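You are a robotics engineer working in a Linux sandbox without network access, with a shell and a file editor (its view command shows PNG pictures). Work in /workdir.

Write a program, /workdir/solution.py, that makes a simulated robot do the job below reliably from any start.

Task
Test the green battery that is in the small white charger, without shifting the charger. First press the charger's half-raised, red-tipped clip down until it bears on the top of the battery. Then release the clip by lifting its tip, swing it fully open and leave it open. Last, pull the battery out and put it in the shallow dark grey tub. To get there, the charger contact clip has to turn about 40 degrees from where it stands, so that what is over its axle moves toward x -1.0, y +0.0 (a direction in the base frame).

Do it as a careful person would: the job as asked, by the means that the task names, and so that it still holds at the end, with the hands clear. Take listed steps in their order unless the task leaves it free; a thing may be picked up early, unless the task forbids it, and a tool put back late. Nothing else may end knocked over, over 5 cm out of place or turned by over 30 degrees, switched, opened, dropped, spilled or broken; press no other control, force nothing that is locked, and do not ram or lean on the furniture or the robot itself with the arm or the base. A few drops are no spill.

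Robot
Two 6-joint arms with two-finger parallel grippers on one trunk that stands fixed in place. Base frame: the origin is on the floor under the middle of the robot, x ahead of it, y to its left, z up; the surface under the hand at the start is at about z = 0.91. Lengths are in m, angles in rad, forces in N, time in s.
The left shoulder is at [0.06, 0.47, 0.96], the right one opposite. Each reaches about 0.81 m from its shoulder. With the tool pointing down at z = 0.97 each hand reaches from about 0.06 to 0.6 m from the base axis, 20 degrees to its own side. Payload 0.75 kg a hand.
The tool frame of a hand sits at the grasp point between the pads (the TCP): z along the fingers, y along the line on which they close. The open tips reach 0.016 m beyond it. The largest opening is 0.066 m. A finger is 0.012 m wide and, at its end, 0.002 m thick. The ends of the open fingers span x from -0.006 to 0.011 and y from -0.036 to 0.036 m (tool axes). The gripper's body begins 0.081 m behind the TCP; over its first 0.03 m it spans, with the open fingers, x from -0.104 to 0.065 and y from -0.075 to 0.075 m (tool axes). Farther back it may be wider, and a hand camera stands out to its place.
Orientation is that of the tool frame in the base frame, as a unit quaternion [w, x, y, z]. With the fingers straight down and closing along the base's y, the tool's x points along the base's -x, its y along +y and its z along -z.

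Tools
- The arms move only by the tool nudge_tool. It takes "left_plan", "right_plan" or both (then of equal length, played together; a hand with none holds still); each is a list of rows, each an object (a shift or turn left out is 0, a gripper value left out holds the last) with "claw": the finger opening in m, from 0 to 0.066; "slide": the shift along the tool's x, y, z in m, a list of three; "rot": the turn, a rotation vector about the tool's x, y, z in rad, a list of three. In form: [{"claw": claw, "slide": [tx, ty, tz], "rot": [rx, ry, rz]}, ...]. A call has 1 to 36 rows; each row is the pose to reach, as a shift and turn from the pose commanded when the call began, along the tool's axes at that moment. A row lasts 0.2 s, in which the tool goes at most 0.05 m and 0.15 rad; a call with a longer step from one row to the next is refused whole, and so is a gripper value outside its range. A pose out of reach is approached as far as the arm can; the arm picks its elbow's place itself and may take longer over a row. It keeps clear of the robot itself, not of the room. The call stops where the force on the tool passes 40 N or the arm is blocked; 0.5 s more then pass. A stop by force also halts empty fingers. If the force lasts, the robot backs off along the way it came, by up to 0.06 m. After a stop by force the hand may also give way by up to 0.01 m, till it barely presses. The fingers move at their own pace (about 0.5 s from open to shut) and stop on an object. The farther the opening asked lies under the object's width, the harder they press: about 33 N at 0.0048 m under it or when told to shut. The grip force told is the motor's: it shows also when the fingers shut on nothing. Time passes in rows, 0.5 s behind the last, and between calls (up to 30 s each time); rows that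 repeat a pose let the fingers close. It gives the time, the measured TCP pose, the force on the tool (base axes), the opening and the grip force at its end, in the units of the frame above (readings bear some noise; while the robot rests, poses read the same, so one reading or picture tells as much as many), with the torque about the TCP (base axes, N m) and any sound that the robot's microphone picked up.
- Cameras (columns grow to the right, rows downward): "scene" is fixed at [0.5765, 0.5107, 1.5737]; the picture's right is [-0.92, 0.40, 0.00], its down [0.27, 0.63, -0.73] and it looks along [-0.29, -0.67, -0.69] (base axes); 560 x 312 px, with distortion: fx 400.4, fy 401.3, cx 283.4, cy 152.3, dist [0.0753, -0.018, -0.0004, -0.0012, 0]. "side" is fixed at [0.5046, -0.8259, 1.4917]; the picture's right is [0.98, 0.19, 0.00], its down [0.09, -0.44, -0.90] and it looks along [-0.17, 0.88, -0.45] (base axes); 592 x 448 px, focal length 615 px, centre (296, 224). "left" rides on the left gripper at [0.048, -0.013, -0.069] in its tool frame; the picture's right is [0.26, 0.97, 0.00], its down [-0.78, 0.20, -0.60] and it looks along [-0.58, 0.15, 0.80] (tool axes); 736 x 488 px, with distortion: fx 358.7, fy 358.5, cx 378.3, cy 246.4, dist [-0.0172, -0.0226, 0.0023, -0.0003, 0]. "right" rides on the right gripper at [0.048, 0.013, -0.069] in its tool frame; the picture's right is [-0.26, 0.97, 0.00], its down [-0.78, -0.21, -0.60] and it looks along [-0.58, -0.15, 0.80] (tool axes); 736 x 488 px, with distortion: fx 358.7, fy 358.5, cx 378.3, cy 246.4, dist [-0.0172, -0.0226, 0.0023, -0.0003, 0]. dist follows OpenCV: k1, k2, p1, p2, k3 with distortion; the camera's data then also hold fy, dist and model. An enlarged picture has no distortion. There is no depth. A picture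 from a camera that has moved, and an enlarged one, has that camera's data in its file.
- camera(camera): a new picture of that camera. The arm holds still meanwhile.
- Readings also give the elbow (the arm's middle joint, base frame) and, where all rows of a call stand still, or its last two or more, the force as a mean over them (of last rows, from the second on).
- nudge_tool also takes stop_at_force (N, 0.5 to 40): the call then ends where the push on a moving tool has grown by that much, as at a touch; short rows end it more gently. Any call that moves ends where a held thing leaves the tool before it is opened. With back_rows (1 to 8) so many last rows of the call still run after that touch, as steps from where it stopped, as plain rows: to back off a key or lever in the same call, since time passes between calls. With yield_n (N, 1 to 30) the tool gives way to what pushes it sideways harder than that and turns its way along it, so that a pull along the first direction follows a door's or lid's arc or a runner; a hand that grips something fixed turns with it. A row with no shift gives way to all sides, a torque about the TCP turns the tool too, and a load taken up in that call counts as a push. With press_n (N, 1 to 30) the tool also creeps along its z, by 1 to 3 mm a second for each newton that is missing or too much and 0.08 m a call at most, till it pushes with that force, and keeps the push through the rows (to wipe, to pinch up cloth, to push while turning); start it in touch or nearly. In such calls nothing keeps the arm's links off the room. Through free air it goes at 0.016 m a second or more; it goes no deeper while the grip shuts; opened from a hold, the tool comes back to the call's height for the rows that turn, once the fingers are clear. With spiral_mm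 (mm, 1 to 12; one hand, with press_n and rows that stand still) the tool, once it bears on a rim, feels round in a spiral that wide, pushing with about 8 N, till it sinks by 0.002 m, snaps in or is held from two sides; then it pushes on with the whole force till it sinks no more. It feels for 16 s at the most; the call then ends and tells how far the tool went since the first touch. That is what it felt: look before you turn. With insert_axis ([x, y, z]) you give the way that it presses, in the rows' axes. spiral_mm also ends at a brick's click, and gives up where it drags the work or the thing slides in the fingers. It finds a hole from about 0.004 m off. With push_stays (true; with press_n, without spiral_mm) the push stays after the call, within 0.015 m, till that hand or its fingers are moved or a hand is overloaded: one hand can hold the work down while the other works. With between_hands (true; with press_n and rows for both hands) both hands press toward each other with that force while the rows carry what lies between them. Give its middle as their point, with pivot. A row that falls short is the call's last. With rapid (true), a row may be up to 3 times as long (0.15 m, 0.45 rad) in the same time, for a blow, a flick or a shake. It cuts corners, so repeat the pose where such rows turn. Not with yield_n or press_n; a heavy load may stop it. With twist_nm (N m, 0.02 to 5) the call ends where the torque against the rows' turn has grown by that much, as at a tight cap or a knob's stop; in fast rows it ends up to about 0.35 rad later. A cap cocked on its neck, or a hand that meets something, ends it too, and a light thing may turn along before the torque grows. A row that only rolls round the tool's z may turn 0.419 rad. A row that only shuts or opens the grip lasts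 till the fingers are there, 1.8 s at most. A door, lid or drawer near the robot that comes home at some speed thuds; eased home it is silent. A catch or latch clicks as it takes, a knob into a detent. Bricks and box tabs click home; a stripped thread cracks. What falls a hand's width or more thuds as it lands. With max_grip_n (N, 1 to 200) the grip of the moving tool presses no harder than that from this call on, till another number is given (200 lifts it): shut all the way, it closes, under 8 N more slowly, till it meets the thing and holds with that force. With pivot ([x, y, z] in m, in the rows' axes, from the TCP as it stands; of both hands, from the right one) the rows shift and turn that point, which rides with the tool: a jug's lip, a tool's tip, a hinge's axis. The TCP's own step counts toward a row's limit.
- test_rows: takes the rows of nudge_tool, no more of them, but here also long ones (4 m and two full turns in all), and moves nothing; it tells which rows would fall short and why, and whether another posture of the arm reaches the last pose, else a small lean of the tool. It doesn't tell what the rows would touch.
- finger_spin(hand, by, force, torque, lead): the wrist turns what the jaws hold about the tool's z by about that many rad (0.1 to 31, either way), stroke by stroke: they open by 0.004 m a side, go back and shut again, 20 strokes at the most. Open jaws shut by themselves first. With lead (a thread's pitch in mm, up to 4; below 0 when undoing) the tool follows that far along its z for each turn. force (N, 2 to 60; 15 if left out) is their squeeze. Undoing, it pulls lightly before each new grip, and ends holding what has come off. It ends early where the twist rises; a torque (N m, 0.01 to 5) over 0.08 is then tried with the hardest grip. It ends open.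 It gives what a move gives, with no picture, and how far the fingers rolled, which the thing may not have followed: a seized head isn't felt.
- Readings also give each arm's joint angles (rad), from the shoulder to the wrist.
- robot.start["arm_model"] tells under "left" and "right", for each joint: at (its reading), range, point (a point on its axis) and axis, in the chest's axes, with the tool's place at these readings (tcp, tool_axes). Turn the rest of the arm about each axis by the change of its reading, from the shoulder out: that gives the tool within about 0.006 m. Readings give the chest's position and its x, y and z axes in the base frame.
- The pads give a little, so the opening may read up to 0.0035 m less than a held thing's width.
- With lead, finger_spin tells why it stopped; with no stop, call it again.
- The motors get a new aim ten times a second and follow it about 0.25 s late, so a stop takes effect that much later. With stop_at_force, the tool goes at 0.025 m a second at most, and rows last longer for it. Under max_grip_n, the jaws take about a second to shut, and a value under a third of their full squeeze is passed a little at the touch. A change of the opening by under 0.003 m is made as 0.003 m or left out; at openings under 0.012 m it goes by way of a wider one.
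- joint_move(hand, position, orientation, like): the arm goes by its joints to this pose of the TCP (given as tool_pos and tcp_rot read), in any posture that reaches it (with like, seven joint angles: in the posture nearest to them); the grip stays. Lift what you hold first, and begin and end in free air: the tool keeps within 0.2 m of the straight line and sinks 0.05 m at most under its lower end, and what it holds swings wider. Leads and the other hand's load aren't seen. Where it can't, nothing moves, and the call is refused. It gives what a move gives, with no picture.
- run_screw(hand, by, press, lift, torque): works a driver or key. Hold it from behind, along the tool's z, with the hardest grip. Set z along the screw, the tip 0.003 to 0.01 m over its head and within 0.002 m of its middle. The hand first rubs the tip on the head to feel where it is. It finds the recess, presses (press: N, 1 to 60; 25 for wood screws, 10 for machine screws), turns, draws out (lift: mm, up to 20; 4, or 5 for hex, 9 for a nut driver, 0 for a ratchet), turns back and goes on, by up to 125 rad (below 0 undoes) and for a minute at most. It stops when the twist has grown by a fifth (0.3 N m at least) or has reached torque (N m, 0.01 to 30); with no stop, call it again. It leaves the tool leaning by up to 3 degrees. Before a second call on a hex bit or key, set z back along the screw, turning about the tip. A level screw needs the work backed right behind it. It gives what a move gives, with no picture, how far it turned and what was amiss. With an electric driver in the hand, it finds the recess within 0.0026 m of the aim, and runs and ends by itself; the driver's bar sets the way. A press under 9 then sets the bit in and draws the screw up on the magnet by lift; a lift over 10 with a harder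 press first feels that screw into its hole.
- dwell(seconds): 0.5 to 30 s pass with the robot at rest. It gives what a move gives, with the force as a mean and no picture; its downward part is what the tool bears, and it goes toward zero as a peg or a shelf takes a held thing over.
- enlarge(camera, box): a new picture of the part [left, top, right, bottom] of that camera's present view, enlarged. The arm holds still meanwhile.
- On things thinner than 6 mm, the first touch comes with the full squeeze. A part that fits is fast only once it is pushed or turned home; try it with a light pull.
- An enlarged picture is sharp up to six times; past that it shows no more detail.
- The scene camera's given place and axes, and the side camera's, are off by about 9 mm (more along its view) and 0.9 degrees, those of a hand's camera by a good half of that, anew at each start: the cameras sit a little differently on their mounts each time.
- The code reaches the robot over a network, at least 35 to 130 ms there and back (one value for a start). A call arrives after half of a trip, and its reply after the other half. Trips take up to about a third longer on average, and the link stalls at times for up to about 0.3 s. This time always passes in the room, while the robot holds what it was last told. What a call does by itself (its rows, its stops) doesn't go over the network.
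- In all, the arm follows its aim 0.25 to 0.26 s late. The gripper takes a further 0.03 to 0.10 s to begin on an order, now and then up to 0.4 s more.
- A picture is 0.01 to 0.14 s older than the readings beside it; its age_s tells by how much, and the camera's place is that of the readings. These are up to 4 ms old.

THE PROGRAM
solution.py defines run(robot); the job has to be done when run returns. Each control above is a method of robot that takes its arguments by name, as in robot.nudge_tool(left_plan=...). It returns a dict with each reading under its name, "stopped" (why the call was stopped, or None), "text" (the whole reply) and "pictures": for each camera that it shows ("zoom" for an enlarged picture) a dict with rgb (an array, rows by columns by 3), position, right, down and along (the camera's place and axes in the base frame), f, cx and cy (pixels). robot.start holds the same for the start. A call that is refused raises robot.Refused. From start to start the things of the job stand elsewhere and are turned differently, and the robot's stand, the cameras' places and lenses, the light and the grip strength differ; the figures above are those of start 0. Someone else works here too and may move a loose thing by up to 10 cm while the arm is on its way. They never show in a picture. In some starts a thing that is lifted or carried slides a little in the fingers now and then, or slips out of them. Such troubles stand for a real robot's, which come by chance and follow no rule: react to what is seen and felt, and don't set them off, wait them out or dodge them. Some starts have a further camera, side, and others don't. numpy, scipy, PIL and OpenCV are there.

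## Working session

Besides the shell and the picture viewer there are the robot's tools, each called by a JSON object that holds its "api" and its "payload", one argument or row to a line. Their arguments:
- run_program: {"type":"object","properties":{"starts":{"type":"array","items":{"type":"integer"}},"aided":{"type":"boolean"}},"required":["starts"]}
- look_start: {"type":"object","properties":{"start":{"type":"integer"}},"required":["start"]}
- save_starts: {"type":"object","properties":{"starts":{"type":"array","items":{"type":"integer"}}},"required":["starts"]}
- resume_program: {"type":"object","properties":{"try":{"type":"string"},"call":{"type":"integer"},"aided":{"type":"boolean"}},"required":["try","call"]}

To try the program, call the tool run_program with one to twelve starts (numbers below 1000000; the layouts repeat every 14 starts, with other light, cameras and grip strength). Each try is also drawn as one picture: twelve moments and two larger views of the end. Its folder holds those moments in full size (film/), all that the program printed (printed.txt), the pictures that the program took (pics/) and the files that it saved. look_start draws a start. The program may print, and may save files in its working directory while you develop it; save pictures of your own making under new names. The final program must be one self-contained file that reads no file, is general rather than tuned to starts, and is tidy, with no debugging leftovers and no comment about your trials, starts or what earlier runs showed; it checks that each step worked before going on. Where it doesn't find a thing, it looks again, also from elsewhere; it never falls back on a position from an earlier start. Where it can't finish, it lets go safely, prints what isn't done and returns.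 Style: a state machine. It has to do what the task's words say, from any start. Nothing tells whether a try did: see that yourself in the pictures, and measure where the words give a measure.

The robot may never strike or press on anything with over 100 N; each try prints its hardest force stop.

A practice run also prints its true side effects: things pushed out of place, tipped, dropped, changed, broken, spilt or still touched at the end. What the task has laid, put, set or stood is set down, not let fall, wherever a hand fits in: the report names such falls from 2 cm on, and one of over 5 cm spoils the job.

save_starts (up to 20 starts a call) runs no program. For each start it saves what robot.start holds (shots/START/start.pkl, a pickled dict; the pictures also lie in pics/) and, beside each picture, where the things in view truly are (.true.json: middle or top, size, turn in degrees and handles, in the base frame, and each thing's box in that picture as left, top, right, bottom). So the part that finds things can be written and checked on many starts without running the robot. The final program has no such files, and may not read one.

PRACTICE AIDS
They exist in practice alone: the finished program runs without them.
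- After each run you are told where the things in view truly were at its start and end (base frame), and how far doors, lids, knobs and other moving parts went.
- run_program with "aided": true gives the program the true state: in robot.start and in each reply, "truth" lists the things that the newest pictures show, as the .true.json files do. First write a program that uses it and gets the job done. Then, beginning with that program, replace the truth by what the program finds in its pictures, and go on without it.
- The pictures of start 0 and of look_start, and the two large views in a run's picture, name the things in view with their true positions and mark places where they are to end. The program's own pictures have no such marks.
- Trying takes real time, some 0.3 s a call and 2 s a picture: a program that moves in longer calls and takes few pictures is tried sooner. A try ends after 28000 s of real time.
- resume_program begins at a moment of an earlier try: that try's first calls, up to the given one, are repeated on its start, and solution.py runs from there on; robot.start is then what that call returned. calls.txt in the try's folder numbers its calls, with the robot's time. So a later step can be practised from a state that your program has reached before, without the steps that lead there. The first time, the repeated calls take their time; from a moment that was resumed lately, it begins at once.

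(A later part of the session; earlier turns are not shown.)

{"api": "run_program", "payload": {
  "starts": [2002,2003,2004,2005,2006,2007,2008,2009,2010,2011,2012,2013],
  "aided": false
}}

```text
start 2002: the program ran to its end; ended at 150 s after 87 calls; force stops 0; side effects: none; picture: runs/030_start2002/film.png
truly, at the start (base frame, m): charger contact clip middle [0.533, 0.16, 1.008], turned to 45.0 degrees (shut -4.0, open 100.0); rechargeable battery middle [0.538, 0.16, 0.955], turned 90.0 degrees; battery tub top [0.506, -0.104, 0.914], turned -14.0 degrees; teal hand towel middle [0.479, -0.369, 0.913], its own corners [[0.634, -0.517, 0.913], [0.636, -0.235, 0.914], [0.333, -0.227, 0.913], [0.33, -0.509, 0.915]], 100% lying open; battery charger middle [0.525, 0.16, 0.949], turned -90.0 degrees; white hand towel middle [0.479, -0.699, 0.913], its own corners [[0.634, -0.847, 0.913], [0.636, -0.565, 0.913], [0.333, -0.557, 0.913], [0.33, -0.839, 0.915]], 100% lying open; empty can middle [0.42, 0.55, 0.967], turned 56.0 degrees; battery tub middle [0.506, -0.104, 0.92], turned -14.0 degrees
truly, at the end (base frame, m): charger contact clip middle [0.565, 0.16, 1.018], turned to 100.0 degrees (shut -4.0, open 100.0); rechargeable battery middle [0.507, -0.105, 0.921], turned 76.0 degrees; battery tub top [0.506, -0.104, 0.914], turned -14.0 degrees; empty can middle [0.42, 0.55, 0.967], turned 56.0 degrees; teal hand towel middle [0.479, -0.369, 0.913], its own corners [[0.634, -0.517, 0.913], [0.636, -0.235, 0.914], [0.333, -0.227, 0.913], [0.33, -0.509, 0.915]], 100% lying open; empty can middle [0.42, 0.64, 0.967], turned -101.0 degrees; battery charger middle [0.525, 0.16, 0.949], turned -90.0 degrees; battery tub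 middle [0.506, -0.104, 0.92], turned -14.0 degrees
truly, parts that move: charger contact clip turns from -4 (shut) to 100 (open) degrees: 45 at the start, 0.1 to 100 on the way, 100 at the end; dehumidifier power button slides from 0 (shut) to 3 (open) mm: -0 at the start, -0 to -0 on the way, -0 at the end; battery charger socket switch turns from -9 (shut) to 9 (open) degrees: 9 at the start, 9 to 9 on the way, 9 at the end; hand vacuum power button slides from 0 (shut) to 2 (open) mm: -0 at the start, -0 to -0 on the way, -0 at the end

start 2003: the program ran to its end; ended at 86 s after 51 calls; force stops 0; side effects: none; picture: runs/030_start2003/film.png
truly, at the start (base frame, m): charger contact clip middle [0.583, 0.16, 1.008], turned to 45.0 degrees (shut -4.0, open 100.0); rechargeable battery middle [0.588, 0.16, 0.955], turned 90.0 degrees; battery tub top [0.4, 0.014, 0.914], turned 71.0 degrees; teal hand towel middle [0.529, -0.369, 0.913], its own corners [[0.684, -0.517, 0.913], [0.686, -0.235, 0.914], [0.383, -0.227, 0.913], [0.38, -0.509, 0.915]], 100% lying open; battery tub middle [0.4, 0.014, 0.92], turned 71.0 degrees; empty can middle [0.47, 0.55, 0.967], turned 56.0 degrees; battery charger middle [0.575, 0.16, 0.949], turned -90.0 degrees; white hand towel middle [0.529, -0.699, 0.913], its own corners [[0.684, -0.847, 0.913], [0.686, -0.565, 0.913], [0.383, -0.557, 0.913], [0.38, -0.839, 0.915]], 100% lying open; empty can middle [0.47, 0.64, 0.967], turned -101.0 degrees
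truly, at the end (base frame, m): charger contact clip middle [0.614, 0.16, 1.018], turned to 100.0 degrees (shut -4.0, open 100.0); rechargeable battery middle [0.4, 0.012, 0.921], turned 161.0 degrees; battery tub top [0.397, 0.012, 0.914], turned 71.0 degrees; empty can middle [0.47, 0.55, 0.967], turned 56.0 degrees; teal hand towel middle [0.529, -0.369, 0.913], its own corners [[0.684, -0.517, 0.913], [0.686, -0.235, 0.914], [0.383, -0.227, 0.913], [0.38, -0.509, 0.915]], 100% lying open; empty can middle [0.47, 0.64, 0.967], turned -101.0 degrees; white hand towel middle [0.529, -0.699, 0.913], its own corners [[0.684, -0.847, 0.913], [0.686, -0.565, 0.913], [0.383, -0.557, 0.913], [0.38, -0.839, 0.915]], 100% lying open; battery charger middle [0.575, 0.16, 0.949], turned -90.0 degrees; battery tub middle [0.397, 0.012, 0.92], turned 71.0 degrees
truly, parts that move: charger contact clip turns from -4 (shut) to 100 (open) degrees: 45 at the start, 0.3 to 100 on the way, 100 at the end; dehumidifier power button slides from 0 (shut) to 3 (open) mm: -0 at the start, -0 to -0 on the way, -0 at the end; battery charger socket switch turns from -9 (shut) to 9 (open) degrees: 9 at the start, 9 to 9 on the way, 9 at the end

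start 2004: the program ran to its end; ended at 154 s after 94 calls; force stops 0; side effects: none; picture: runs/030_start2004/film.png
truly, at the start (base frame, m): charger contact clip middle [0.533, 0.11, 1.008], turned to 45.0 degrees (shut -4.0, open 100.0); rechargeable battery middle [0.538, 0.11, 0.955], turned 90.0 degrees; battery tub top [0.408, -0.194, 0.914], turned 18.0 degrees; battery tub middle [0.408, -0.194, 0.92], turned 18.0 degrees; battery charger middle [0.525, 0.11, 0.949], turned -90.0 degrees; empty can middle [0.42, 0.5, 0.967], turned 56.0 degrees; teal hand towel middle [0.479, -0.419, 0.913], its own corners [[0.634, -0.567, 0.913], [0.636, -0.285, 0.914], [0.333, -0.277, 0.913], [0.33, -0.559, 0.915]], 100% lying open
truly, at the end (base frame, m): charger contact clip middle [0.564, 0.11, 1.018], turned to 100.0 degrees (shut -4.0, open 100.0); rechargeable battery middle [0.409, -0.196, 0.921], turned -82.0 degrees; battery tub top [0.409, -0.198, 0.914], turned 18.0 degrees; empty can middle [0.42, 0.5, 0.967], turned 56.0 degrees; battery tub middle [0.409, -0.198, 0.92], turned 18.0 degrees; teal hand towel middle [0.479, -0.419, 0.913], its own corners [[0.634, -0.567, 0.913], [0.636, -0.285, 0.914], [0.333, -0.277, 0.913], [0.33, -0.559, 0.915]], 100% lying open; empty can middle [0.42, 0.59, 0.967], turned -101.0 degrees; empty can middle [0.42, 0.68, 0.967], turned -143.0 degrees; battery charger middle [0.525, 0.11, 0.949], turned -90.0 degrees
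truly, parts that move: charger contact clip turns from -4 (shut) to 100 (open) degrees: 45 at the start, 0.1 to 100 on the way, 100 at the end; battery charger socket switch turns from -9 (shut) to 9 (open) degrees: 9 at the start, 9 to 9 on the way, 9 at the end

start 2005: the program ran to its end; ended at 151 s after 86 calls; force stops 0; side effects: none; picture: runs/030_start2005/film.png
truly, at the start (base frame, m): charger contact clip middle [0.533, 0.11, 1.008], turned to 45.0 degrees (shut -4.0, open 100.0); rechargeable battery middle [0.538, 0.11, 0.955], turned 90.0 degrees; battery tub top [0.43, -0.189, 0.914], turned -108.0 degrees; battery tub middle [0.43, -0.189, 0.92], turned -108.0 degrees; battery charger middle [0.525, 0.11, 0.949], turned -90.0 degrees; empty can middle [0.42, 0.5, 0.967], turned 56.0 degrees
truly, at the end (base frame, m): charger contact clip middle [0.565, 0.11, 1.018], turned to 100.0 degrees (shut -4.0, open 100.0); rechargeable battery middle [0.427, -0.192, 0.921], turned 162.0 degrees; battery tub top [0.429, -0.189, 0.914], turned -108.0 degrees; empty can middle [0.42, 0.5, 0.967], turned 56.0 degrees; teal hand towel middle [0.479, -0.419, 0.913], its own corners [[0.634, -0.567, 0.913], [0.636, -0.285, 0.914], [0.333, -0.277, 0.913], [0.33, -0.559, 0.915]], 100% lying open; battery tub middle [0.429, -0.189, 0.92], turned -108.0 degrees; empty can middle [0.42, 0.59, 0.967], turned -101.0 degrees; empty can middle [0.42, 0.68, 0.967], turned -143.0 degrees; battery charger middle [0.525, 0.11, 0.949], turned -90.0 degrees
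truly, parts that move: charger contact clip turns from -4 (shut) to 100 (open) degrees: 45 at the start, 0.2 to 100 on the way, 100 at the end; dehumidifier power button slides from 0 (shut) to 3 (open) mm: -0 at the start, -0 to -0 on the way, -0 at the end; battery charger socket switch turns from -9 (shut) to 9 (open) degrees: 9 at the start, 9 to 9 on the way, 9 at the end; hand vacuum power button slides from 0 (shut) to 2 (open) mm: -0 at the start, -0 to -0 on the way, -0 at the end

start 2006: the program ran to its end; ended at 154 s after 91 calls; force stops 0; side effects: none; picture: runs/030_start2006/film.png
truly, at the start (base frame, m): charger contact clip middle [0.533, 0.06, 1.008], turned to 45.0 degrees (shut -4.0, open 100.0); rechargeable battery middle [0.538, 0.06, 0.955], turned 90.0 degrees; battery tub top [0.513, -0.193, 0.914], turned -113.0 degrees; empty can middle [0.42, 0.63, 0.967], turned -143.0 degrees; empty can middle [0.42, 0.54, 0.967], turned -101.0 degrees; empty can middle [0.42, 0.45, 0.967], turned 56.0 degrees; battery tub middle [0.513, -0.193, 0.92], turned -113.0 degrees; battery charger middle [0.525, 0.06, 0.949], turned -90.0 degrees; can crusher lever middle [0.653, 0.85, 1.195], turned to 80.0 degrees (shut 0.0, open 80.0)
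truly, at the end (base frame, m): charger contact clip middle [0.564, 0.06, 1.018], turned to 100.0 degrees (shut -4.0, open 100.0); rechargeable battery middle [0.514, -0.194, 0.921], turned 157.0 degrees; battery tub top [0.514, -0.195, 0.914], turned -113.0 degrees; empty can middle [0.42, 0.45, 0.967], turned 56.0 degrees; empty can middle [0.42, 0.54, 0.967], turned -101.0 degrees; teal hand towel middle [0.479, -0.469, 0.913], its own corners [[0.634, -0.617, 0.913], [0.636, -0.335, 0.914], [0.333, -0.327, 0.913], [0.33, -0.609, 0.915]], 100% lying open; empty can middle [0.42, 0.63, 0.967], turned -143.0 degrees; battery tub middle [0.514, -0.195, 0.92], turned -113.0 degrees
truly, parts that move: charger contact clip turns from -4 (shut) to 100 (open) degrees: 45 at the start, 0.2 to 100 on the way, 100 at the end; can crusher lever turns from 0 (shut) to 80 (open) degrees: 80 at the start, 80 to 80 on the way, 80 at the end; dehumidifier power button slides from 0 (shut) to 3 (open) mm: -0 at the start, -0 to -0 on the way, -0 at the end; battery charger socket switch turns from -9 (shut) to 9 (open) degrees: 9 at the start, 9 to 9 on the way, 9 at the end

start 2007: the program ran to its end; ended at 108 s after 56 calls; force stops 0; side effects: none; picture: runs/030_start2007/film.png
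truly, at the start (base frame, m): charger contact clip middle [0.533, 0.11, 1.008], turned to 45.0 degrees (shut -4.0, open 100.0); rechargeable battery middle [0.538, 0.11, 0.955], turned 90.0 degrees; battery tub top [0.402, -0.09, 0.914], turned 5.0 degrees; empty can middle [0.42, 0.68, 0.967], turned -143.0 degrees; battery tub middle [0.402, -0.09, 0.92], turned 5.0 degrees; empty can middle [0.42, 0.59, 0.967], turned -101.0 degrees; empty can middle [0.42, 0.5, 0.967], turned 56.0 degrees; battery charger middle [0.525, 0.11, 0.949], turned -90.0 degrees
truly, at the end (base frame, m): charger contact clip middle [0.565, 0.11, 1.018], turned to 100.0 degrees (shut -4.0, open 100.0); rechargeable battery middle [0.401, -0.091, 0.921], turned -77.0 degrees; battery tub top [0.401, -0.086, 0.914], turned 5.0 degrees; empty can middle [0.42, 0.5, 0.967], turned 56.0 degrees; teal hand towel middle [0.479, -0.419, 0.913], its own corners [[0.634, -0.567, 0.913], [0.636, -0.285, 0.914], [0.333, -0.277, 0.913], [0.33, -0.559, 0.915]], 100% lying open; empty can middle [0.42, 0.59, 0.967], turned -101.0 degrees; battery tub middle [0.401, -0.086, 0.92], turned 5.0 degrees; empty can middle [0.42, 0.68, 0.967], turned -143.0 degrees; battery charger middle [0.525, 0.11, 0.949], turned -90.0 degrees; dehumidifier power button middle [0.71, 0.36, 1.292], slid to -0.0 (shut 0.0, open 0.003)
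truly, parts that move: charger contact clip turns from -4 (shut) to 100 (open) degrees: 45 at the start, 0.2 to 100 on the way, 100 at the end; dehumidifier power button slides from 0 (shut) to 3 (open) mm: -0 at the start, -0 to -0 on the way, -0 at the end; battery charger socket switch turns from -9 (shut) to 9 (open) degrees: 9 at the start, 9 to 9 on the way, 9 at the end

start 2008: the program ran to its end; ended at 142 s after 88 calls; force stops 0; side effects: none; picture: runs/030_start2008/film.png
truly, at the start (base frame, m): charger contact clip middle [0.583, 0.16, 1.008], turned to 45.0 degrees (shut -4.0, open 100.0); rechargeable battery middle [0.588, 0.16, 0.955], turned 90.0 degrees; battery tub top [0.611, -0.047, 0.914], turned 115.0 degrees; teal hand towel middle [0.529, -0.369, 0.913], its own corners [[0.684, -0.517, 0.913], [0.686, -0.235, 0.914], [0.383, -0.227, 0.913], [0.38, -0.509, 0.915]], 100% lying open; battery charger middle [0.575, 0.16, 0.949], turned -90.0 degrees; white hand towel middle [0.529, -0.699, 0.913], its own corners [[0.684, -0.847, 0.913], [0.686, -0.565, 0.913], [0.383, -0.557, 0.913], [0.38, -0.839, 0.915]], 100% lying open; empty can middle [0.47, 0.55, 0.967], turned 56.0 degrees
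truly, at the end (base frame, m): charger contact clip middle [0.615, 0.16, 1.018], turned to 100.0 degrees (shut -4.0, open 100.0); rechargeable battery middle [0.62, -0.041, 0.921], turned -150.0 degrees; battery tub top [0.609, -0.048, 0.914], turned 115.0 degrees; empty can middle [0.47, 0.55, 0.967], turned 56.0 degrees; teal hand towel middle [0.529, -0.369, 0.913], its own corners [[0.684, -0.517, 0.913], [0.686, -0.235, 0.914], [0.383, -0.227, 0.913], [0.38, -0.509, 0.915]], 100% lying open; empty can middle [0.47, 0.64, 0.967], turned -101.0 degrees; battery charger middle [0.575, 0.16, 0.949], turned -90.0 degrees
truly, parts that move: charger contact clip turns from -4 (shut) to 100 (open) degrees: 45 at the start, 0.1 to 100 on the way, 100 at the end; dehumidifier power button slides from 0 (shut) to 3 (open) mm: -0 at the start, -0 to -0 on the way, -0 at the end; battery charger socket switch turns from -9 (shut) to 9 (open) degrees: 9 at the start, 9 to 9 on the way, 9 at the end; hand vacuum power button slides from 0 (shut) to 2 (open) mm: -0 at the start, -0 to -0 on the way, -0 at the end

start 2009: the program ran to its end; ended at 88 s after 52 calls; force stops 0; side effects: none; picture: runs/030_start2009/film.png
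truly, at the start (base frame, m): charger contact clip middle [0.533, -0.09, 1.008], turned to 45.0 degrees (shut -4.0, open 100.0); rechargeable battery middle [0.538, -0.09, 0.955], turned 90.0 degrees; battery tub top [0.365, -0.224, 0.914], turned 118.0 degrees; battery tub middle [0.365, -0.224, 0.92], turned 118.0 degrees; empty can middle [0.42, 0.3, 0.967], turned 56.0 degrees; battery charger middle [0.525, -0.09, 0.949], turned -90.0 degrees; empty can middle [0.42, 0.39, 0.967], turned -101.0 degrees
truly, at the end (base frame, m): charger contact clip middle [0.564, -0.09, 1.018], turned to 100.0 degrees (shut -4.0, open 100.0); rechargeable battery middle [0.363, -0.223, 0.921], turned 27.0 degrees; battery tub top [0.362, -0.225, 0.914], turned 118.0 degrees; empty can middle [0.42, 0.39, 0.967], turned -101.0 degrees; empty can middle [0.42, 0.3, 0.967], turned 56.0 degrees; empty can middle [0.42, 0.48, 0.967], turned -143.0 degrees; battery tub middle [0.362, -0.225, 0.92], turned 118.0 degrees; teal hand towel middle [0.479, -0.619, 0.913], its own corners [[0.634, -0.767, 0.913], [0.636, -0.485, 0.914], [0.333, -0.477, 0.913], [0.33, -0.759, 0.915]], 100% lying open; battery charger middle [0.525, -0.09, 0.949], turned -90.0 degrees
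truly, parts that move: charger contact clip turns from -4 (shut) to 100 (open) degrees: 45 at the start, 0.2 to 100 on the way, 100 at the end; dehumidifier power button slides from 0 (shut) to 3 (open) mm: -0 at the start, -0 to -0 on the way, -0 at the end; battery charger socket switch turns from -9 (shut) to 9 (open) degrees: 9 at the start, 9 to 9 on the way, 9 at the end

start 2010: the program ran to its end; ended at 95 s after 54 calls; force stops 0; side effects: none; picture: runs/030_start2010/film.png
truly, at the start (base frame, m): charger contact clip middle [0.533, 0.11, 1.008], turned to 45.0 degrees (shut -4.0, open 100.0); rechargeable battery middle [0.538, 0.11, 0.955], turned 90.0 degrees; battery tub top [0.462, -0.019, 0.914], turned -20.0 degrees; battery tub middle [0.462, -0.019, 0.92], turned -20.0 degrees; battery charger middle [0.525, 0.11, 0.949], turned -90.0 degrees; empty can middle [0.42, 0.5, 0.967], turned 56.0 degrees
truly, at the end (base frame, m): charger contact clip middle [0.565, 0.111, 1.018], turned to 100.0 degrees (shut -4.0, open 100.0); rechargeable battery middle [0.463, -0.017, 0.921], turned -110.0 degrees; battery tub top [0.463, -0.02, 0.914], turned -20.0 degrees; empty can middle [0.42, 0.5, 0.967], turned 56.0 degrees; teal hand towel middle [0.479, -0.419, 0.913], its own corners [[0.634, -0.567, 0.913], [0.636, -0.285, 0.914], [0.333, -0.277, 0.913], [0.33, -0.559, 0.915]], 100% lying open; empty can middle [0.42, 0.59, 0.967], turned -101.0 degrees; empty can middle [0.42, 0.68, 0.967], turned -143.0 degrees; battery charger middle [0.525, 0.111, 0.949], turned -90.0 degrees
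truly, parts that move: charger contact clip turns from -4 (shut) to 100 (open) degrees: 45 at the start, 0.1 to 100 on the way, 100 at the end; battery charger socket switch turns from -9 (shut) to 9 (open) degrees: 9 at the start, 9 to 9 on the way, 9 at the end

start 2011: the program ran to its end; ended at 144 s after 84 calls; force stops 0; side effects: none; picture: runs/030_start2011/film.png
truly, at the start (base frame, m): charger contact clip middle [0.533, 0.11, 1.008], turned to 45.0 degrees (shut -4.0, open 100.0); rechargeable battery middle [0.538, 0.11, 0.955], turned 90.0 degrees; battery tub top [0.512, -0.154, 0.914], turned -105.0 degrees; battery charger middle [0.525, 0.11, 0.949], turned -90.0 degrees; battery tub middle [0.512, -0.154, 0.92], turned -105.0 degrees; empty can middle [0.42, 0.5, 0.967], turned 56.0 degrees; teal hand towel middle [0.479, -0.419, 0.913], its own corners [[0.634, -0.567, 0.913], [0.636, -0.285, 0.914], [0.333, -0.277, 0.913], [0.33, -0.559, 0.915]], 100% lying open
truly, at the end (base frame, m): charger contact clip middle [0.565, 0.11, 1.018], turned to 100.0 degrees (shut -4.0, open 100.0); rechargeable battery middle [0.513, -0.151, 0.921], turned 165.0 degrees; battery tub top [0.512, -0.154, 0.914], turned -105.0 degrees; empty can middle [0.42, 0.5, 0.967], turned 56.0 degrees; teal hand towel middle [0.479, -0.419, 0.913], its own corners [[0.634, -0.567, 0.913], [0.636, -0.285, 0.914], [0.333, -0.277, 0.913], [0.33, -0.559, 0.915]], 100% lying open; empty can middle [0.42, 0.59, 0.967], turned -101.0 degrees; battery tub middle [0.512, -0.154, 0.92], turned -105.0 degrees; empty can middle [0.42, 0.68, 0.967], turned -143.0 degrees; battery charger middle [0.525, 0.11, 0.949], turned -90.0 degrees
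truly, parts that move: charger contact clip turns from -4 (shut) to 100 (open) degrees: 45 at the start, 0 to 100 on the way, 100 at the end; battery charger socket switch turns from -9 (shut) to 9 (open) degrees: 9 at the start, 9 to 9 on the way, 9 at the end

start 2012: the program ran to its end; ended at 86 s after 49 calls; force stops 0; side effects: none; picture: runs/030_start2012/film.png
truly, at the start (base frame, m): charger contact clip middle [0.533, 0.16, 1.008], turned to 45.0 degrees (shut -4.0, open 100.0); rechargeable battery middle [0.538, 0.16, 0.955], turned 90.0 degrees; battery tub top [0.356, 0.077, 0.914], turned 129.0 degrees; empty can middle [0.42, 0.55, 0.967], turned 56.0 degrees; teal hand towel middle [0.479, -0.369, 0.913], its own corners [[0.634, -0.517, 0.913], [0.636, -0.235, 0.914], [0.333, -0.227, 0.913], [0.33, -0.509, 0.915]], 100% lying open; battery charger middle [0.525, 0.16, 0.949], turned -90.0 degrees; battery tub middle [0.356, 0.077, 0.92], turned 129.0 degrees; empty can middle [0.42, 0.64, 0.967], turned -101.0 degrees; white hand towel middle [0.479, -0.699, 0.913], its own corners [[0.634, -0.847, 0.913], [0.636, -0.565, 0.913], [0.333, -0.557, 0.913], [0.33, -0.839, 0.915]], 100% lying open; dehumidifier power button middle [0.71, 0.41, 1.292], slid to -0.0 (shut 0.0, open 0.003); dehumidifier tank middle [0.689, 0.46, 0.98], turned 0.0 degrees; dehumidifier middle [0.735, 0.46, 1.1], turned -90.0 degrees; empty can middle [0.42, 0.73, 0.967], turned -143.0 degrees
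truly, at the end (base frame, m): charger contact clip middle [0.564, 0.16, 1.018], turned to 99.3 degrees (shut -4.0, open 100.0); rechargeable battery middle [0.354, 0.076, 0.921], turned -153.0 degrees; battery tub top [0.356, 0.078, 0.914], turned 128.0 degrees; empty can middle [0.42, 0.55, 0.967], turned 56.0 degrees; teal hand towel middle [0.479, -0.369, 0.913], its own corners [[0.634, -0.517, 0.913], [0.636, -0.235, 0.914], [0.333, -0.227, 0.913], [0.33, -0.509, 0.915]], 100% lying open; battery tub middle [0.356, 0.078, 0.92], turned 128.0 degrees; empty can middle [0.42, 0.64, 0.967], turned -101.0 degrees; white hand towel middle [0.479, -0.699, 0.913], its own corners [[0.634, -0.847, 0.913], [0.636, -0.565, 0.913], [0.333, -0.557, 0.913], [0.33, -0.839, 0.915]], 100% lying open; battery charger middle [0.525, 0.16, 0.949], turned -90.0 degrees
truly, parts that move: charger contact clip turns from -4 (shut) to 100 (open) degrees: 45 at the start, -0 to 99.3 on the way, 99.3 at the end; dehumidifier power button slides from 0 (shut) to 3 (open) mm: -0 at the start, -0 to -0 on the way, -0 at the end; battery charger socket switch turns from -9 (shut) to 9 (open) degrees: 9 at the start, 9 to 9 on the way, 9 at the end

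start 2013: the program ran to its end; ended at 95 s after 53 calls; force stops 0; side effects: none; picture: runs/030_start2013/film.png
truly, at the start (base frame, m): charger contact clip middle [0.533, 0.11, 1.008], turned to 45.0 degrees (shut -4.0, open 100.0); rechargeable battery middle [0.538, 0.11, 0.955], turned 90.0 degrees; battery tub top [0.543, -0.03, 0.914], turned -25.0 degrees; battery charger middle [0.525, 0.11, 0.949], turned -90.0 degrees; battery tub middle [0.543, -0.03, 0.92], turned -25.0 degrees; empty can middle [0.42, 0.5, 0.967], turned 56.0 degrees; teal hand towel middle [0.479, -0.419, 0.913], its own corners [[0.634, -0.567, 0.913], [0.636, -0.285, 0.914], [0.333, -0.277, 0.913], [0.33, -0.559, 0.915]], 100% lying open
truly, at the end (base frame, m): charger contact clip middle [0.564, 0.109, 1.018], turned to 99.3 degrees (shut -4.0, open 100.0); rechargeable battery middle [0.544, -0.031, 0.921], turned -114.0 degrees; battery tub top [0.544, -0.032, 0.914], turned -25.0 degrees; empty can middle [0.42, 0.5, 0.967], turned 56.0 degrees; teal hand towel middle [0.479, -0.419, 0.913], its own corners [[0.634, -0.567, 0.913], [0.636, -0.285, 0.914], [0.333, -0.277, 0.913], [0.33, -0.559, 0.915]], 100% lying open; empty can middle [0.42, 0.59, 0.967], turned -101.0 degrees; battery charger middle [0.525, 0.109, 0.949], turned -90.0 degrees
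truly, parts that move: charger contact clip turns from -4 (shut) to 100 (open) degrees: 45 at the start, 0.2 to 99.3 on the way, 99.3 at the end; battery charger socket switch turns from -9 (shut) to 9 (open) degrees: 9 at the start, 9 to 9 on the way, 9 at the end
```

{"api": "run_program", "payload": {
  "starts": [2014,2015,70006,70020,81200,81202,81204,93809,93803,93811,500008,500009],
  "aided": false
}}

```text
start 2014: the program ran to its end; ended at 97 s after 56 calls; force stops 0; side effects: none; picture: runs/031_start2014/film.png
truly, at the start (base frame, m): charger contact clip middle [0.533, 0.06, 1.008], turned to 45.0 degrees (shut -4.0, open 100.0); rechargeable battery middle [0.538, 0.06, 0.955], turned 90.0 degrees; battery tub top [0.407, -0.036, 0.914], turned 94.0 degrees; empty can middle [0.42, 0.63, 0.967], turned -143.0 degrees; battery tub middle [0.407, -0.036, 0.92], turned 94.0 degrees; empty can middle [0.42, 0.54, 0.967], turned -101.0 degrees; empty can middle [0.42, 0.45, 0.967], turned 56.0 degrees; battery charger middle [0.525, 0.06, 0.949], turned -90.0 degrees
truly, at the end (base frame, m): charger contact clip middle [0.565, 0.062, 1.018], turned to 100.0 degrees (shut -4.0, open 100.0); rechargeable battery middle [0.408, -0.037, 0.921], turned -177.0 degrees; battery tub top [0.41, -0.036, 0.914], turned 94.0 degrees; empty can middle [0.42, 0.45, 0.967], turned 56.0 degrees; empty can middle [0.42, 0.54, 0.967], turned -101.0 degrees; teal hand towel middle [0.479, -0.469, 0.913], its own corners [[0.634, -0.617, 0.913], [0.636, -0.335, 0.914], [0.333, -0.327, 0.913], [0.33, -0.609, 0.915]], 100% lying open; empty can middle [0.42, 0.63, 0.967], turned -143.0 degrees; battery tub middle [0.41, -0.036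, 0.92], turned 94.0 degrees; dehumidifier power button middle [0.71, 0.31, 1.292], slid to -0.0 (shut 0.0, open 0.003)
truly, parts that move: charger contact clip turns from -4 (shut) to 100 (open) degrees: 45 at the start, -0 to 100 on the way, 100 at the end; dehumidifier power button slides from 0 (shut) to 3 (open) mm: -0 at the start, -0 to -0 on the way, -0 at the end; battery charger socket switch turns from -9 (shut) to 9 (open) degrees: 9 at the start, 9 to 9 on the way, 9 at the end

start 2015: the program ran to its end; ended at 91 s after 52 calls; force stops 0; side effects: none; picture: runs/031_start2015/film.png
truly, at the start (base frame, m): charger contact clip middle [0.583, 0.16, 1.008], turned to 45.0 degrees (shut -4.0, open 100.0); rechargeable battery middle [0.588, 0.16, 0.955], turned 90.0 degrees; battery tub top [0.506, 0.048, 0.914], turned -20.0 degrees; teal hand towel middle [0.529, -0.369, 0.913], its own corners [[0.684, -0.517, 0.913], [0.686, -0.235, 0.914], [0.383, -0.227, 0.913], [0.38, -0.509, 0.915]], 100% lying open; empty can middle [0.47, 0.55, 0.967], turned 56.0 degrees; battery charger middle [0.575, 0.16, 0.949], turned -90.0 degrees; battery tub middle [0.506, 0.048, 0.92], turned -20.0 degrees; white hand towel middle [0.529, -0.699, 0.913], its own corners [[0.684, -0.847, 0.913], [0.686, -0.565, 0.913], [0.383, -0.557, 0.913], [0.38, -0.839, 0.915]], 100% lying open; empty can middle [0.47, 0.64, 0.967], turned -101.0 degrees
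truly, at the end (base frame, m): charger contact clip middle [0.614, 0.161, 1.018], turned to 100.0 degrees (shut -4.0, open 100.0); rechargeable battery middle [0.506, 0.047, 0.921], turned -110.0 degrees; battery tub top [0.507, 0.048, 0.914], turned -20.0 degrees; empty can middle [0.47, 0.55, 0.967], turned 56.0 degrees; teal hand towel middle [0.529, -0.369, 0.913], its own corners [[0.684, -0.517, 0.913], [0.686, -0.235, 0.914], [0.383, -0.227, 0.913], [0.38, -0.509, 0.915]], 100% lying open; empty can middle [0.47, 0.64, 0.967], turned -101.0 degrees; white hand towel middle [0.529, -0.699, 0.913], its own corners [[0.684, -0.847, 0.913], [0.686, -0.565, 0.913], [0.383, -0.557, 0.913], [0.38, -0.839, 0.915]], 100% lying open; battery charger middle [0.575, 0.161, 0.949], turned -90.0 degrees
truly, parts that move: charger contact clip turns from -4 (shut) to 100 (open) degrees: 45 at the start, 0.2 to 100 on the way, 100 at the end; dehumidifier power button slides from 0 (shut) to 3 (open) mm: -0 at the start, -0 to -0 on the way, -0 at the end; battery charger socket switch turns from -9 (shut) to 9 (open) degrees: 9 at the start, 9 to 9 on the way, 9 at the end

start 70006: the program ran to its end; ended at 141 s after 88 calls; force stops 0; side effects: none; picture: runs/031_start70006/film.png
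truly, at the start (base frame, m): charger contact clip middle [0.583, 0.16, 1.008], turned to 45.0 degrees (shut -4.0, open 100.0); rechargeable battery middle [0.588, 0.16, 0.955], turned 90.0 degrees; battery tub top [0.611, -0.047, 0.914], turned 115.0 degrees; teal hand towel middle [0.529, -0.369, 0.913], its own corners [[0.684, -0.517, 0.913], [0.686, -0.235, 0.914], [0.383, -0.227, 0.913], [0.38, -0.509, 0.915]], 100% lying open; battery charger middle [0.575, 0.16, 0.949], turned -90.0 degrees; white hand towel middle [0.529, -0.699, 0.913], its own corners [[0.684, -0.847, 0.913], [0.686, -0.565, 0.913], [0.383, -0.557, 0.913], [0.38, -0.839, 0.915]], 100% lying open; battery tub middle [0.611, -0.047, 0.92], turned 115.0 degrees; empty can middle [0.47, 0.55, 0.967], turned 56.0 degrees
truly, at the end (base frame, m): charger contact clip middle [0.615, 0.16, 1.018], turned to 100.0 degrees (shut -4.0, open 100.0); rechargeable battery middle [0.618, -0.045, 0.921], turned -148.0 degrees; battery tub top [0.608, -0.048, 0.914], turned 115.0 degrees; empty can middle [0.47, 0.55, 0.967], turned 56.0 degrees; teal hand towel middle [0.529, -0.369, 0.913], its own corners [[0.684, -0.517, 0.913], [0.686, -0.235, 0.914], [0.383, -0.227, 0.913], [0.38, -0.509, 0.915]], 100% lying open; empty can middle [0.47, 0.64, 0.967], turned -101.0 degrees; battery charger middle [0.575, 0.16, 0.949], turned -90.0 degrees
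truly, parts that move: charger contact clip turns from -4 (shut) to 100 (open) degrees: 45 at the start, 0.2 to 100 on the way, 100 at the end; dehumidifier power button slides from 0 (shut) to 3 (open) mm: -0 at the start, -0 to -0 on the way, -0 at the end; battery charger socket switch turns from -9 (shut) to 9 (open) degrees: 9 at the start, 9 to 9 on the way, 9 at the end; hand vacuum power button slides from 0 (shut) to 2 (open) mm: -0 at the start, -0 to -0 on the way, -0 at the end

start 70020: the program ran to its end; ended at 152 s after 89 calls; force stops 0; side effects: none; picture: runs/031_start70020/film.png
truly, at the start (base frame, m): charger contact clip middle [0.583, 0.16, 1.008], turned to 45.0 degrees (shut -4.0, open 100.0); rechargeable battery middle [0.588, 0.16, 0.955], turned 90.0 degrees; battery tub top [0.611, -0.047, 0.914], turned 115.0 degrees; battery charger middle [0.575, 0.16, 0.949], turned -90.0 degrees; battery tub middle [0.611, -0.047, 0.92], turned 115.0 degrees; empty can middle [0.47, 0.55, 0.967], turned 56.0 degrees
truly, at the end (base frame, m): charger contact clip middle [0.615, 0.16, 1.018], turned to 100.0 degrees (shut -4.0, open 100.0); rechargeable battery middle [0.625, -0.041, 0.921], turned -152.0 degrees; battery tub top [0.608, -0.049, 0.914], turned 114.0 degrees; empty can middle [0.47, 0.55, 0.967], turned 56.0 degrees; teal hand towel middle [0.529, -0.369, 0.913], its own corners [[0.684, -0.517, 0.913], [0.686, -0.235, 0.914], [0.383, -0.227, 0.913], [0.38, -0.509, 0.915]], 100% lying open; empty can middle [0.47, 0.64, 0.967], turned -101.0 degrees; battery charger middle [0.575, 0.16, 0.949], turned -90.0 degrees
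truly, parts that move: charger contact clip turns from -4 (shut) to 100 (open) degrees: 45 at the start, 0.1 to 100 on the way, 100 at the end; battery charger socket switch turns from -9 (shut) to 9 (open) degrees: 9 at the start, 9 to 9 on the way, 9 at the end

start 81200: the program ran to its end; ended at 162 s after 91 calls; force stops 0; side effects: none; picture: runs/031_start81200/film.png
truly, at the start (base frame, m): charger contact clip middle [0.533, 0.16, 1.008], turned to 45.0 degrees (shut -4.0, open 100.0); rechargeable battery middle [0.538, 0.16, 0.955], turned 90.0 degrees; battery tub top [0.506, -0.104, 0.914], turned -14.0 degrees; battery tub middle [0.506, -0.104, 0.92], turned -14.0 degrees; battery charger middle [0.525, 0.16, 0.949], turned -90.0 degrees; empty can middle [0.42, 0.55, 0.967], turned 56.0 degrees; teal hand towel middle [0.479, -0.369, 0.913], its own corners [[0.634, -0.517, 0.913], [0.636, -0.235, 0.914], [0.333, -0.227, 0.913], [0.33, -0.509, 0.915]], 100% lying open
truly, at the end (base frame, m): charger contact clip middle [0.565, 0.16, 1.018], turned to 100.0 degrees (shut -4.0, open 100.0); rechargeable battery middle [0.506, -0.105, 0.921], turned 76.0 degrees; battery tub top [0.506, -0.104, 0.914], turned -14.0 degrees; empty can middle [0.42, 0.55, 0.967], turned 56.0 degrees; teal hand towel middle [0.479, -0.369, 0.913], its own corners [[0.634, -0.517, 0.913], [0.636, -0.235, 0.914], [0.333, -0.227, 0.913], [0.33, -0.509, 0.915]], 100% lying open; empty can middle [0.42, 0.64, 0.967], turned -101.0 degrees; battery charger middle [0.525, 0.16, 0.949], turned -90.0 degrees; battery tub middle [0.506, -0.104, 0.92], turned -14.0 degrees
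truly, parts that move: charger contact clip turns from -4 (shut) to 100 (open) degrees: 45 at the start, -0 to 100 on the way, 100 at the end; battery charger socket switch turns from -9 (shut) to 9 (open) degrees: 9 at the start, 9 to 9 on the way, 9 at the end

start 81202: the program ran to its end; ended at 155 s after 92 calls; force stops 0; side effects: none; picture: runs/031_start81202/film.png
truly, at the start (base frame, m): charger contact clip middle [0.533, 0.11, 1.008], turned to 45.0 degrees (shut -4.0, open 100.0); rechargeable battery middle [0.538, 0.11, 0.955], turned 90.0 degrees; battery tub top [0.408, -0.194, 0.914], turned 18.0 degrees; empty can middle [0.42, 0.68, 0.967], turned -143.0 degrees; empty can middle [0.42, 0.59, 0.967], turned -101.0 degrees; empty can middle [0.42, 0.5, 0.967], turned 56.0 degrees; teal hand towel middle [0.479, -0.419, 0.913], its own corners [[0.634, -0.567, 0.913], [0.636, -0.285, 0.914], [0.333, -0.277, 0.913], [0.33, -0.559, 0.915]], 100% lying open; battery tub middle [0.408, -0.194, 0.92], turned 18.0 degrees; white hand towel middle [0.479, -0.749, 0.913], its own corners [[0.634, -0.897, 0.913], [0.636, -0.615, 0.913], [0.333, -0.607, 0.913], [0.33, -0.889, 0.915]], 100% lying open
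truly, at the end (base frame, m): charger contact clip middle [0.565, 0.109, 1.018], turned to 100.0 degrees (shut -4.0, open 100.0); rechargeable battery middle [0.408, -0.196, 0.921], turned -82.0 degrees; battery tub top [0.409, -0.198, 0.914], turned 19.0 degrees; empty can middle [0.42, 0.5, 0.967], turned 56.0 degrees; battery tub middle [0.409, -0.198, 0.92], turned 19.0 degrees; teal hand towel middle [0.479, -0.419, 0.913], its own corners [[0.634, -0.567, 0.913], [0.636, -0.285, 0.914], [0.333, -0.277, 0.913], [0.33, -0.559, 0.915]], 100% lying open; empty can middle [0.42, 0.59, 0.967], turned -101.0 degrees; empty can middle [0.42, 0.68, 0.967], turned -143.0 degrees; battery charger middle [0.525, 0.109, 0.949], turned -90.0 degrees
truly, parts that move: charger contact clip turns from -4 (shut) to 100 (open) degrees: 45 at the start, 0.1 to 100 on the way, 100 at the end; dehumidifier power button slides from 0 (shut) to 3 (open) mm: -0 at the start, -0 to -0 on the way, -0 at the end; battery charger socket switch turns from -9 (shut) to 9 (open) degrees: 9 at the start, 9 to 9 on the way, 9 at the end

start 81204: the program ran to its end; ended at 156 s after 90 calls; force stops 0; side effects: none; picture: runs/031_start81204/film.png
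truly, at the start (base frame, m): charger contact clip middle [0.533, 0.06, 1.008], turned to 45.0 degrees (shut -4.0, open 100.0); rechargeable battery middle [0.538, 0.06, 0.955], turned 90.0 degrees; battery tub top [0.513, -0.193, 0.914], turned -113.0 degrees; battery tub middle [0.513, -0.193, 0.92], turned -113.0 degrees; battery charger middle [0.525, 0.06, 0.949], turned -90.0 degrees; empty can middle [0.42, 0.45, 0.967], turned 56.0 degrees
truly, at the end (base frame, m): charger contact clip middle [0.565, 0.06, 1.018], turned to 100.0 degrees (shut -4.0, open 100.0); rechargeable battery middle [0.512, -0.193, 0.921], turned 158.0 degrees; battery tub top [0.513, -0.194, 0.914], turned -113.0 degrees; empty can middle [0.42, 0.45, 0.967], turned 56.0 degrees; empty can middle [0.42, 0.54, 0.967], turned -101.0 degrees; teal hand towel middle [0.479, -0.469, 0.913], its own corners [[0.634, -0.617, 0.913], [0.636, -0.335, 0.914], [0.333, -0.327, 0.913], [0.33, -0.609, 0.915]], 100% lying open; empty can middle [0.42, 0.63, 0.967], turned -143.0 degrees; battery tub middle [0.513, -0.194, 0.92], turned -113.0 degrees
truly, parts that move: charger contact clip turns from -4 (shut) to 100 (open) degrees: 45 at the start, 0.1 to 100 on the way, 100 at the end; dehumidifier power button slides from 0 (shut) to 3 (open) mm: -0 at the start, -0 to -0 on the way, -0 at the end; battery charger socket switch turns from -9 (shut) to 9 (open) degrees: 9 at the start, 9 to 9 on the way, 9 at the end

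start 93809: the program ran to its end; ended at 143 s after 82 calls; force stops 0; side effects: none; picture: runs/031_start93809/film.png
truly, at the start (base frame, m): charger contact clip middle [0.533, 0.11, 1.008], turned to 45.0 degrees (shut -4.0, open 100.0); rechargeable battery middle [0.538, 0.11, 0.955], turned 90.0 degrees; battery tub top [0.512, -0.154, 0.914], turned -105.0 degrees; empty can middle [0.42, 0.68, 0.967], turned -143.0 degrees; empty can middle [0.42, 0.59, 0.967], turned -101.0 degrees; empty can middle [0.42, 0.5, 0.967], turned 56.0 degrees; battery tub middle [0.512, -0.154, 0.92], turned -105.0 degrees; battery charger middle [0.525, 0.11, 0.949], turned -90.0 degrees
truly, at the end (base frame, m): charger contact clip middle [0.565, 0.11, 1.018], turned to 100.0 degrees (shut -4.0, open 100.0); rechargeable battery middle [0.513, -0.155, 0.921], turned 164.0 degrees; battery tub top [0.512, -0.154, 0.914], turned -105.0 degrees; empty can middle [0.42, 0.5, 0.967], turned 56.0 degrees; teal hand towel middle [0.479, -0.419, 0.913], its own corners [[0.634, -0.567, 0.913], [0.636, -0.285, 0.914], [0.333, -0.277, 0.913], [0.33, -0.559, 0.915]], 100% lying open; empty can middle [0.42, 0.59, 0.967], turned -101.0 degrees; battery tub middle [0.512, -0.154, 0.92], turned -105.0 degrees; empty can middle [0.42, 0.68, 0.967], turned -143.0 degrees; battery charger middle [0.525, 0.11, 0.949], turned -90.0 degrees
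truly, parts that move: charger contact clip turns from -4 (shut) to 100 (open) degrees: 45 at the start, 0.1 to 100 on the way, 100 at the end; dehumidifier power button slides from 0 (shut) to 3 (open) mm: -0 at the start, -0 to -0 on the way, -0 at the end; battery charger socket switch turns from -9 (shut) to 9 (open) degrees: 9 at the start, 9 to 9 on the way, 9 at the end

start 93803: the program ran to its end; ended at 147 s after 86 calls; force stops 0; side effects: none; picture: runs/031_start93803/film.png
truly, at the start (base frame, m): charger contact clip middle [0.533, 0.11, 1.008], turned to 45.0 degrees (shut -4.0, open 100.0); rechargeable battery middle [0.538, 0.11, 0.955], turned 90.0 degrees; battery tub top [0.43, -0.189, 0.914], turned -108.0 degrees; battery tub middle [0.43, -0.189, 0.92], turned -108.0 degrees; battery charger middle [0.525, 0.11, 0.949], turned -90.0 degrees; empty can middle [0.42, 0.5, 0.967], turned 56.0 degrees
truly, at the end (base frame, m): charger contact clip middle [0.565, 0.11, 1.018], turned to 100.0 degrees (shut -4.0, open 100.0); rechargeable battery middle [0.43, -0.187, 0.921], turned 162.0 degrees; battery tub top [0.43, -0.189, 0.914], turned -108.0 degrees; empty can middle [0.42, 0.5, 0.967], turned 56.0 degrees; teal hand towel middle [0.479, -0.419, 0.913], its own corners [[0.634, -0.567, 0.913], [0.636, -0.285, 0.914], [0.333, -0.277, 0.913], [0.33, -0.559, 0.915]], 100% lying open; battery tub middle [0.43, -0.189, 0.92], turned -108.0 degrees; empty can middle [0.42, 0.59, 0.967], turned -101.0 degrees; empty can middle [0.42, 0.68, 0.967], turned -143.0 degrees; battery charger middle [0.525, 0.11, 0.949], turned -90.0 degrees
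truly, parts that move: charger contact clip turns from -4 (shut) to 100 (open) degrees: 45 at the start, 0.3 to 100 on the way, 100 at the end; dehumidifier power button slides from 0 (shut) to 3 (open) mm: -0 at the start, -0 to -0 on the way, -0 at the end; battery charger socket switch turns from -9 (shut) to 9 (open) degrees: 9 at the start, 9 to 9 on the way, 9 at the end

start 93811: the program ran to its end; ended at 158 s after 90 calls; force stops 0; side effects: none; picture: runs/031_start93811/film.png
truly, at the start (base frame, m): charger contact clip middle [0.533, 0.11, 1.008], turned to 45.0 degrees (shut -4.0, open 100.0); rechargeable battery middle [0.537, 0.11, 0.955], turned 90.0 degrees; battery tub top [0.543, -0.03, 0.914], turned -25.0 degrees; battery tub middle [0.543, -0.03, 0.92], turned -25.0 degrees; battery charger middle [0.525, 0.11, 0.949], turned -90.0 degrees; empty can middle [0.42, 0.5, 0.967], turned 56.0 degrees; empty can middle [0.42, 0.59, 0.967], turned -101.0 degrees
truly, at the end (base frame, m): charger contact clip middle [0.564, 0.11, 1.018], turned to 99.5 degrees (shut -4.0, open 100.0); rechargeable battery middle [0.545, -0.028, 0.921], turned -115.0 degrees; battery tub top [0.543, -0.029, 0.914], turned -25.0 degrees; empty can middle [0.42, 0.5, 0.967], turned 56.0 degrees; teal hand towel middle [0.479, -0.419, 0.913], its own corners [[0.634, -0.567, 0.913], [0.636, -0.285, 0.914], [0.333, -0.277, 0.913], [0.33, -0.559, 0.915]], 100% lying open; empty can middle [0.42, 0.59, 0.967], turned -101.0 degrees; empty can middle [0.42, 0.68, 0.967], turned -143.0 degrees; battery charger middle [0.525, 0.11, 0.949], turned -90.0 degrees; dehumidifier power button middle [0.71, 0.36, 1.292], slid to -0.0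 (shut 0.0, open 0.003)
truly, parts that move: charger contact clip turns from -4 (shut) to 100 (open) degrees: 45 at the start, -0 to 99.5 on the way, 99.5 at the end; dehumidifier power button slides from 0 (shut) to 3 (open) mm: -0 at the start, -0 to -0 on the way, -0 at the end; battery charger socket switch turns from -9 (shut) to 9 (open) degrees: 9 at the start, 9 to 9 on the way, 9 at the end

start 500008: the program ran to its end; ended at 95 s after 56 calls; force stops 0; side effects: none; picture: runs/031_start500008/film.png
truly, at the start (base frame, m): charger contact clip middle [0.533, 0.06, 1.008], turned to 45.0 degrees (shut -4.0, open 100.0); rechargeable battery middle [0.538, 0.06, 0.955], turned 90.0 degrees; battery tub top [0.407, -0.036, 0.914], turned 94.0 degrees; empty can middle [0.42, 0.63, 0.967], turned -143.0 degrees; battery tub middle [0.407, -0.036, 0.92], turned 94.0 degrees; empty can middle [0.42, 0.54, 0.967], turned -101.0 degrees; empty can middle [0.42, 0.45, 0.967], turned 56.0 degrees; battery charger middle [0.525, 0.06, 0.949], turned -90.0 degrees
truly, at the end (base frame, m): charger contact clip middle [0.564, 0.06, 1.018], turned to 99.6 degrees (shut -4.0, open 100.0); rechargeable battery middle [0.409, -0.036, 0.921], turned -177.0 degrees; battery tub top [0.403, -0.037, 0.914], turned 94.0 degrees; empty can middle [0.42, 0.45, 0.967], turned 56.0 degrees; empty can middle [0.42, 0.54, 0.967], turned -101.0 degrees; teal hand towel middle [0.479, -0.469, 0.913], its own corners [[0.634, -0.617, 0.913], [0.636, -0.335, 0.914], [0.333, -0.327, 0.913], [0.33, -0.609, 0.915]], 100% lying open; empty can middle [0.42, 0.63, 0.967], turned -143.0 degrees; battery tub middle [0.403, -0.037, 0.92], turned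 94.0 degrees; dehumidifier power button middle [0.71, 0.31, 1.292], slid to -0.0 (shut 0.0, open 0.003)
truly, parts that move: charger contact clip turns from -4 (shut) to 100 (open) degrees: 45 at the start, 0.2 to 99.6 on the way, 99.6 at the end; dehumidifier power button slides from 0 (shut) to 3 (open) mm: -0 at the start, -0 to -0 on the way, -0 at the end; battery charger socket switch turns from -9 (shut) to 9 (open) degrees: 9 at the start, 9 to 9 on the way, 9 at the end

start 500009: the program ran to its end; ended at 97 s after 53 calls; force stops 0; side effects: none; picture: runs/031_start500009/film.png
truly, at the start (base frame, m): charger contact clip middle [0.583, 0.16, 1.008], turned to 45.0 degrees (shut -4.0, open 100.0); rechargeable battery middle [0.588, 0.16, 0.955], turned 90.0 degrees; battery tub top [0.506, 0.048, 0.914], turned -20.0 degrees; teal hand towel middle [0.529, -0.369, 0.913], its own corners [[0.684, -0.517, 0.913], [0.686, -0.235, 0.914], [0.383, -0.227, 0.913], [0.38, -0.509, 0.915]], 100% lying open; battery tub middle [0.506, 0.048, 0.92], turned -20.0 degrees; battery charger middle [0.575, 0.16, 0.949], turned -90.0 degrees; white hand towel middle [0.529, -0.699, 0.913], its own corners [[0.684, -0.847, 0.913], [0.686, -0.565, 0.913], [0.383, -0.557, 0.913], [0.38, -0.839, 0.915]], 100% lying open; empty can middle [0.47, 0.55, 0.967], turned 56.0 degrees
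truly, at the end (base frame, m): charger contact clip middle [0.614, 0.159, 1.018], turned to 99.4 degrees (shut -4.0, open 100.0); rechargeable battery middle [0.506, 0.044, 0.921], turned -110.0 degrees; battery tub top [0.507, 0.048, 0.914], turned -20.0 degrees; empty can middle [0.47, 0.55, 0.967], turned 56.0 degrees; teal hand towel middle [0.529, -0.369, 0.913], its own corners [[0.684, -0.517, 0.913], [0.686, -0.235, 0.914], [0.383, -0.227, 0.913], [0.38, -0.509, 0.915]], 100% lying open; empty can middle [0.47, 0.64, 0.967], turned -101.0 degrees; white hand towel middle [0.529, -0.699, 0.913], its own corners [[0.684, -0.847, 0.913], [0.686, -0.565, 0.913], [0.383, -0.557, 0.913], [0.38, -0.839, 0.915]], 100% lying open; battery charger middle [0.575, 0.16, 0.949], turned -90.0 degrees
truly, parts that move: charger contact clip turns from -4 (shut) to 100 (open) degrees: 45 at the start, 0.1 to 99.4 on the way, 99.4 at the end; dehumidifier power button slides from 0 (shut) to 3 (open) mm: -0 at the start, -0 to -0 on the way, -0 at the end; battery charger socket switch turns from -9 (shut) to 9 (open) degrees: 9 at the start, 9 to 9 on the way, 9 at the end
```

```bash
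cd /workdir; wc -c runs/03[01]_*/printed.txt | tail -30 | awk '{print $1}' | sort | uniq -c; cat runs/03[01]_*/printed.txt | sort | uniq -c; python3 - <<'E'
import glob,cv2,numpy as np
ims=[]
for r in ('031_start70020','031_start70006','030_start2008'):
    f=sorted(g for g in glob.glob(f'runs/{r}/pics/*.png') if g.endswith(('left.png','right.png')))
    ims.append(np.hstack([cv2.resize(cv2.imread(g),(552,366)) for g in f[-2:]]))
cv2.imwrite('tmp/a.png',np.vstack(ims))
E
cmp solution.py runs/031_start70020/solution.py && echo same
```

```text
     25 0
same
```

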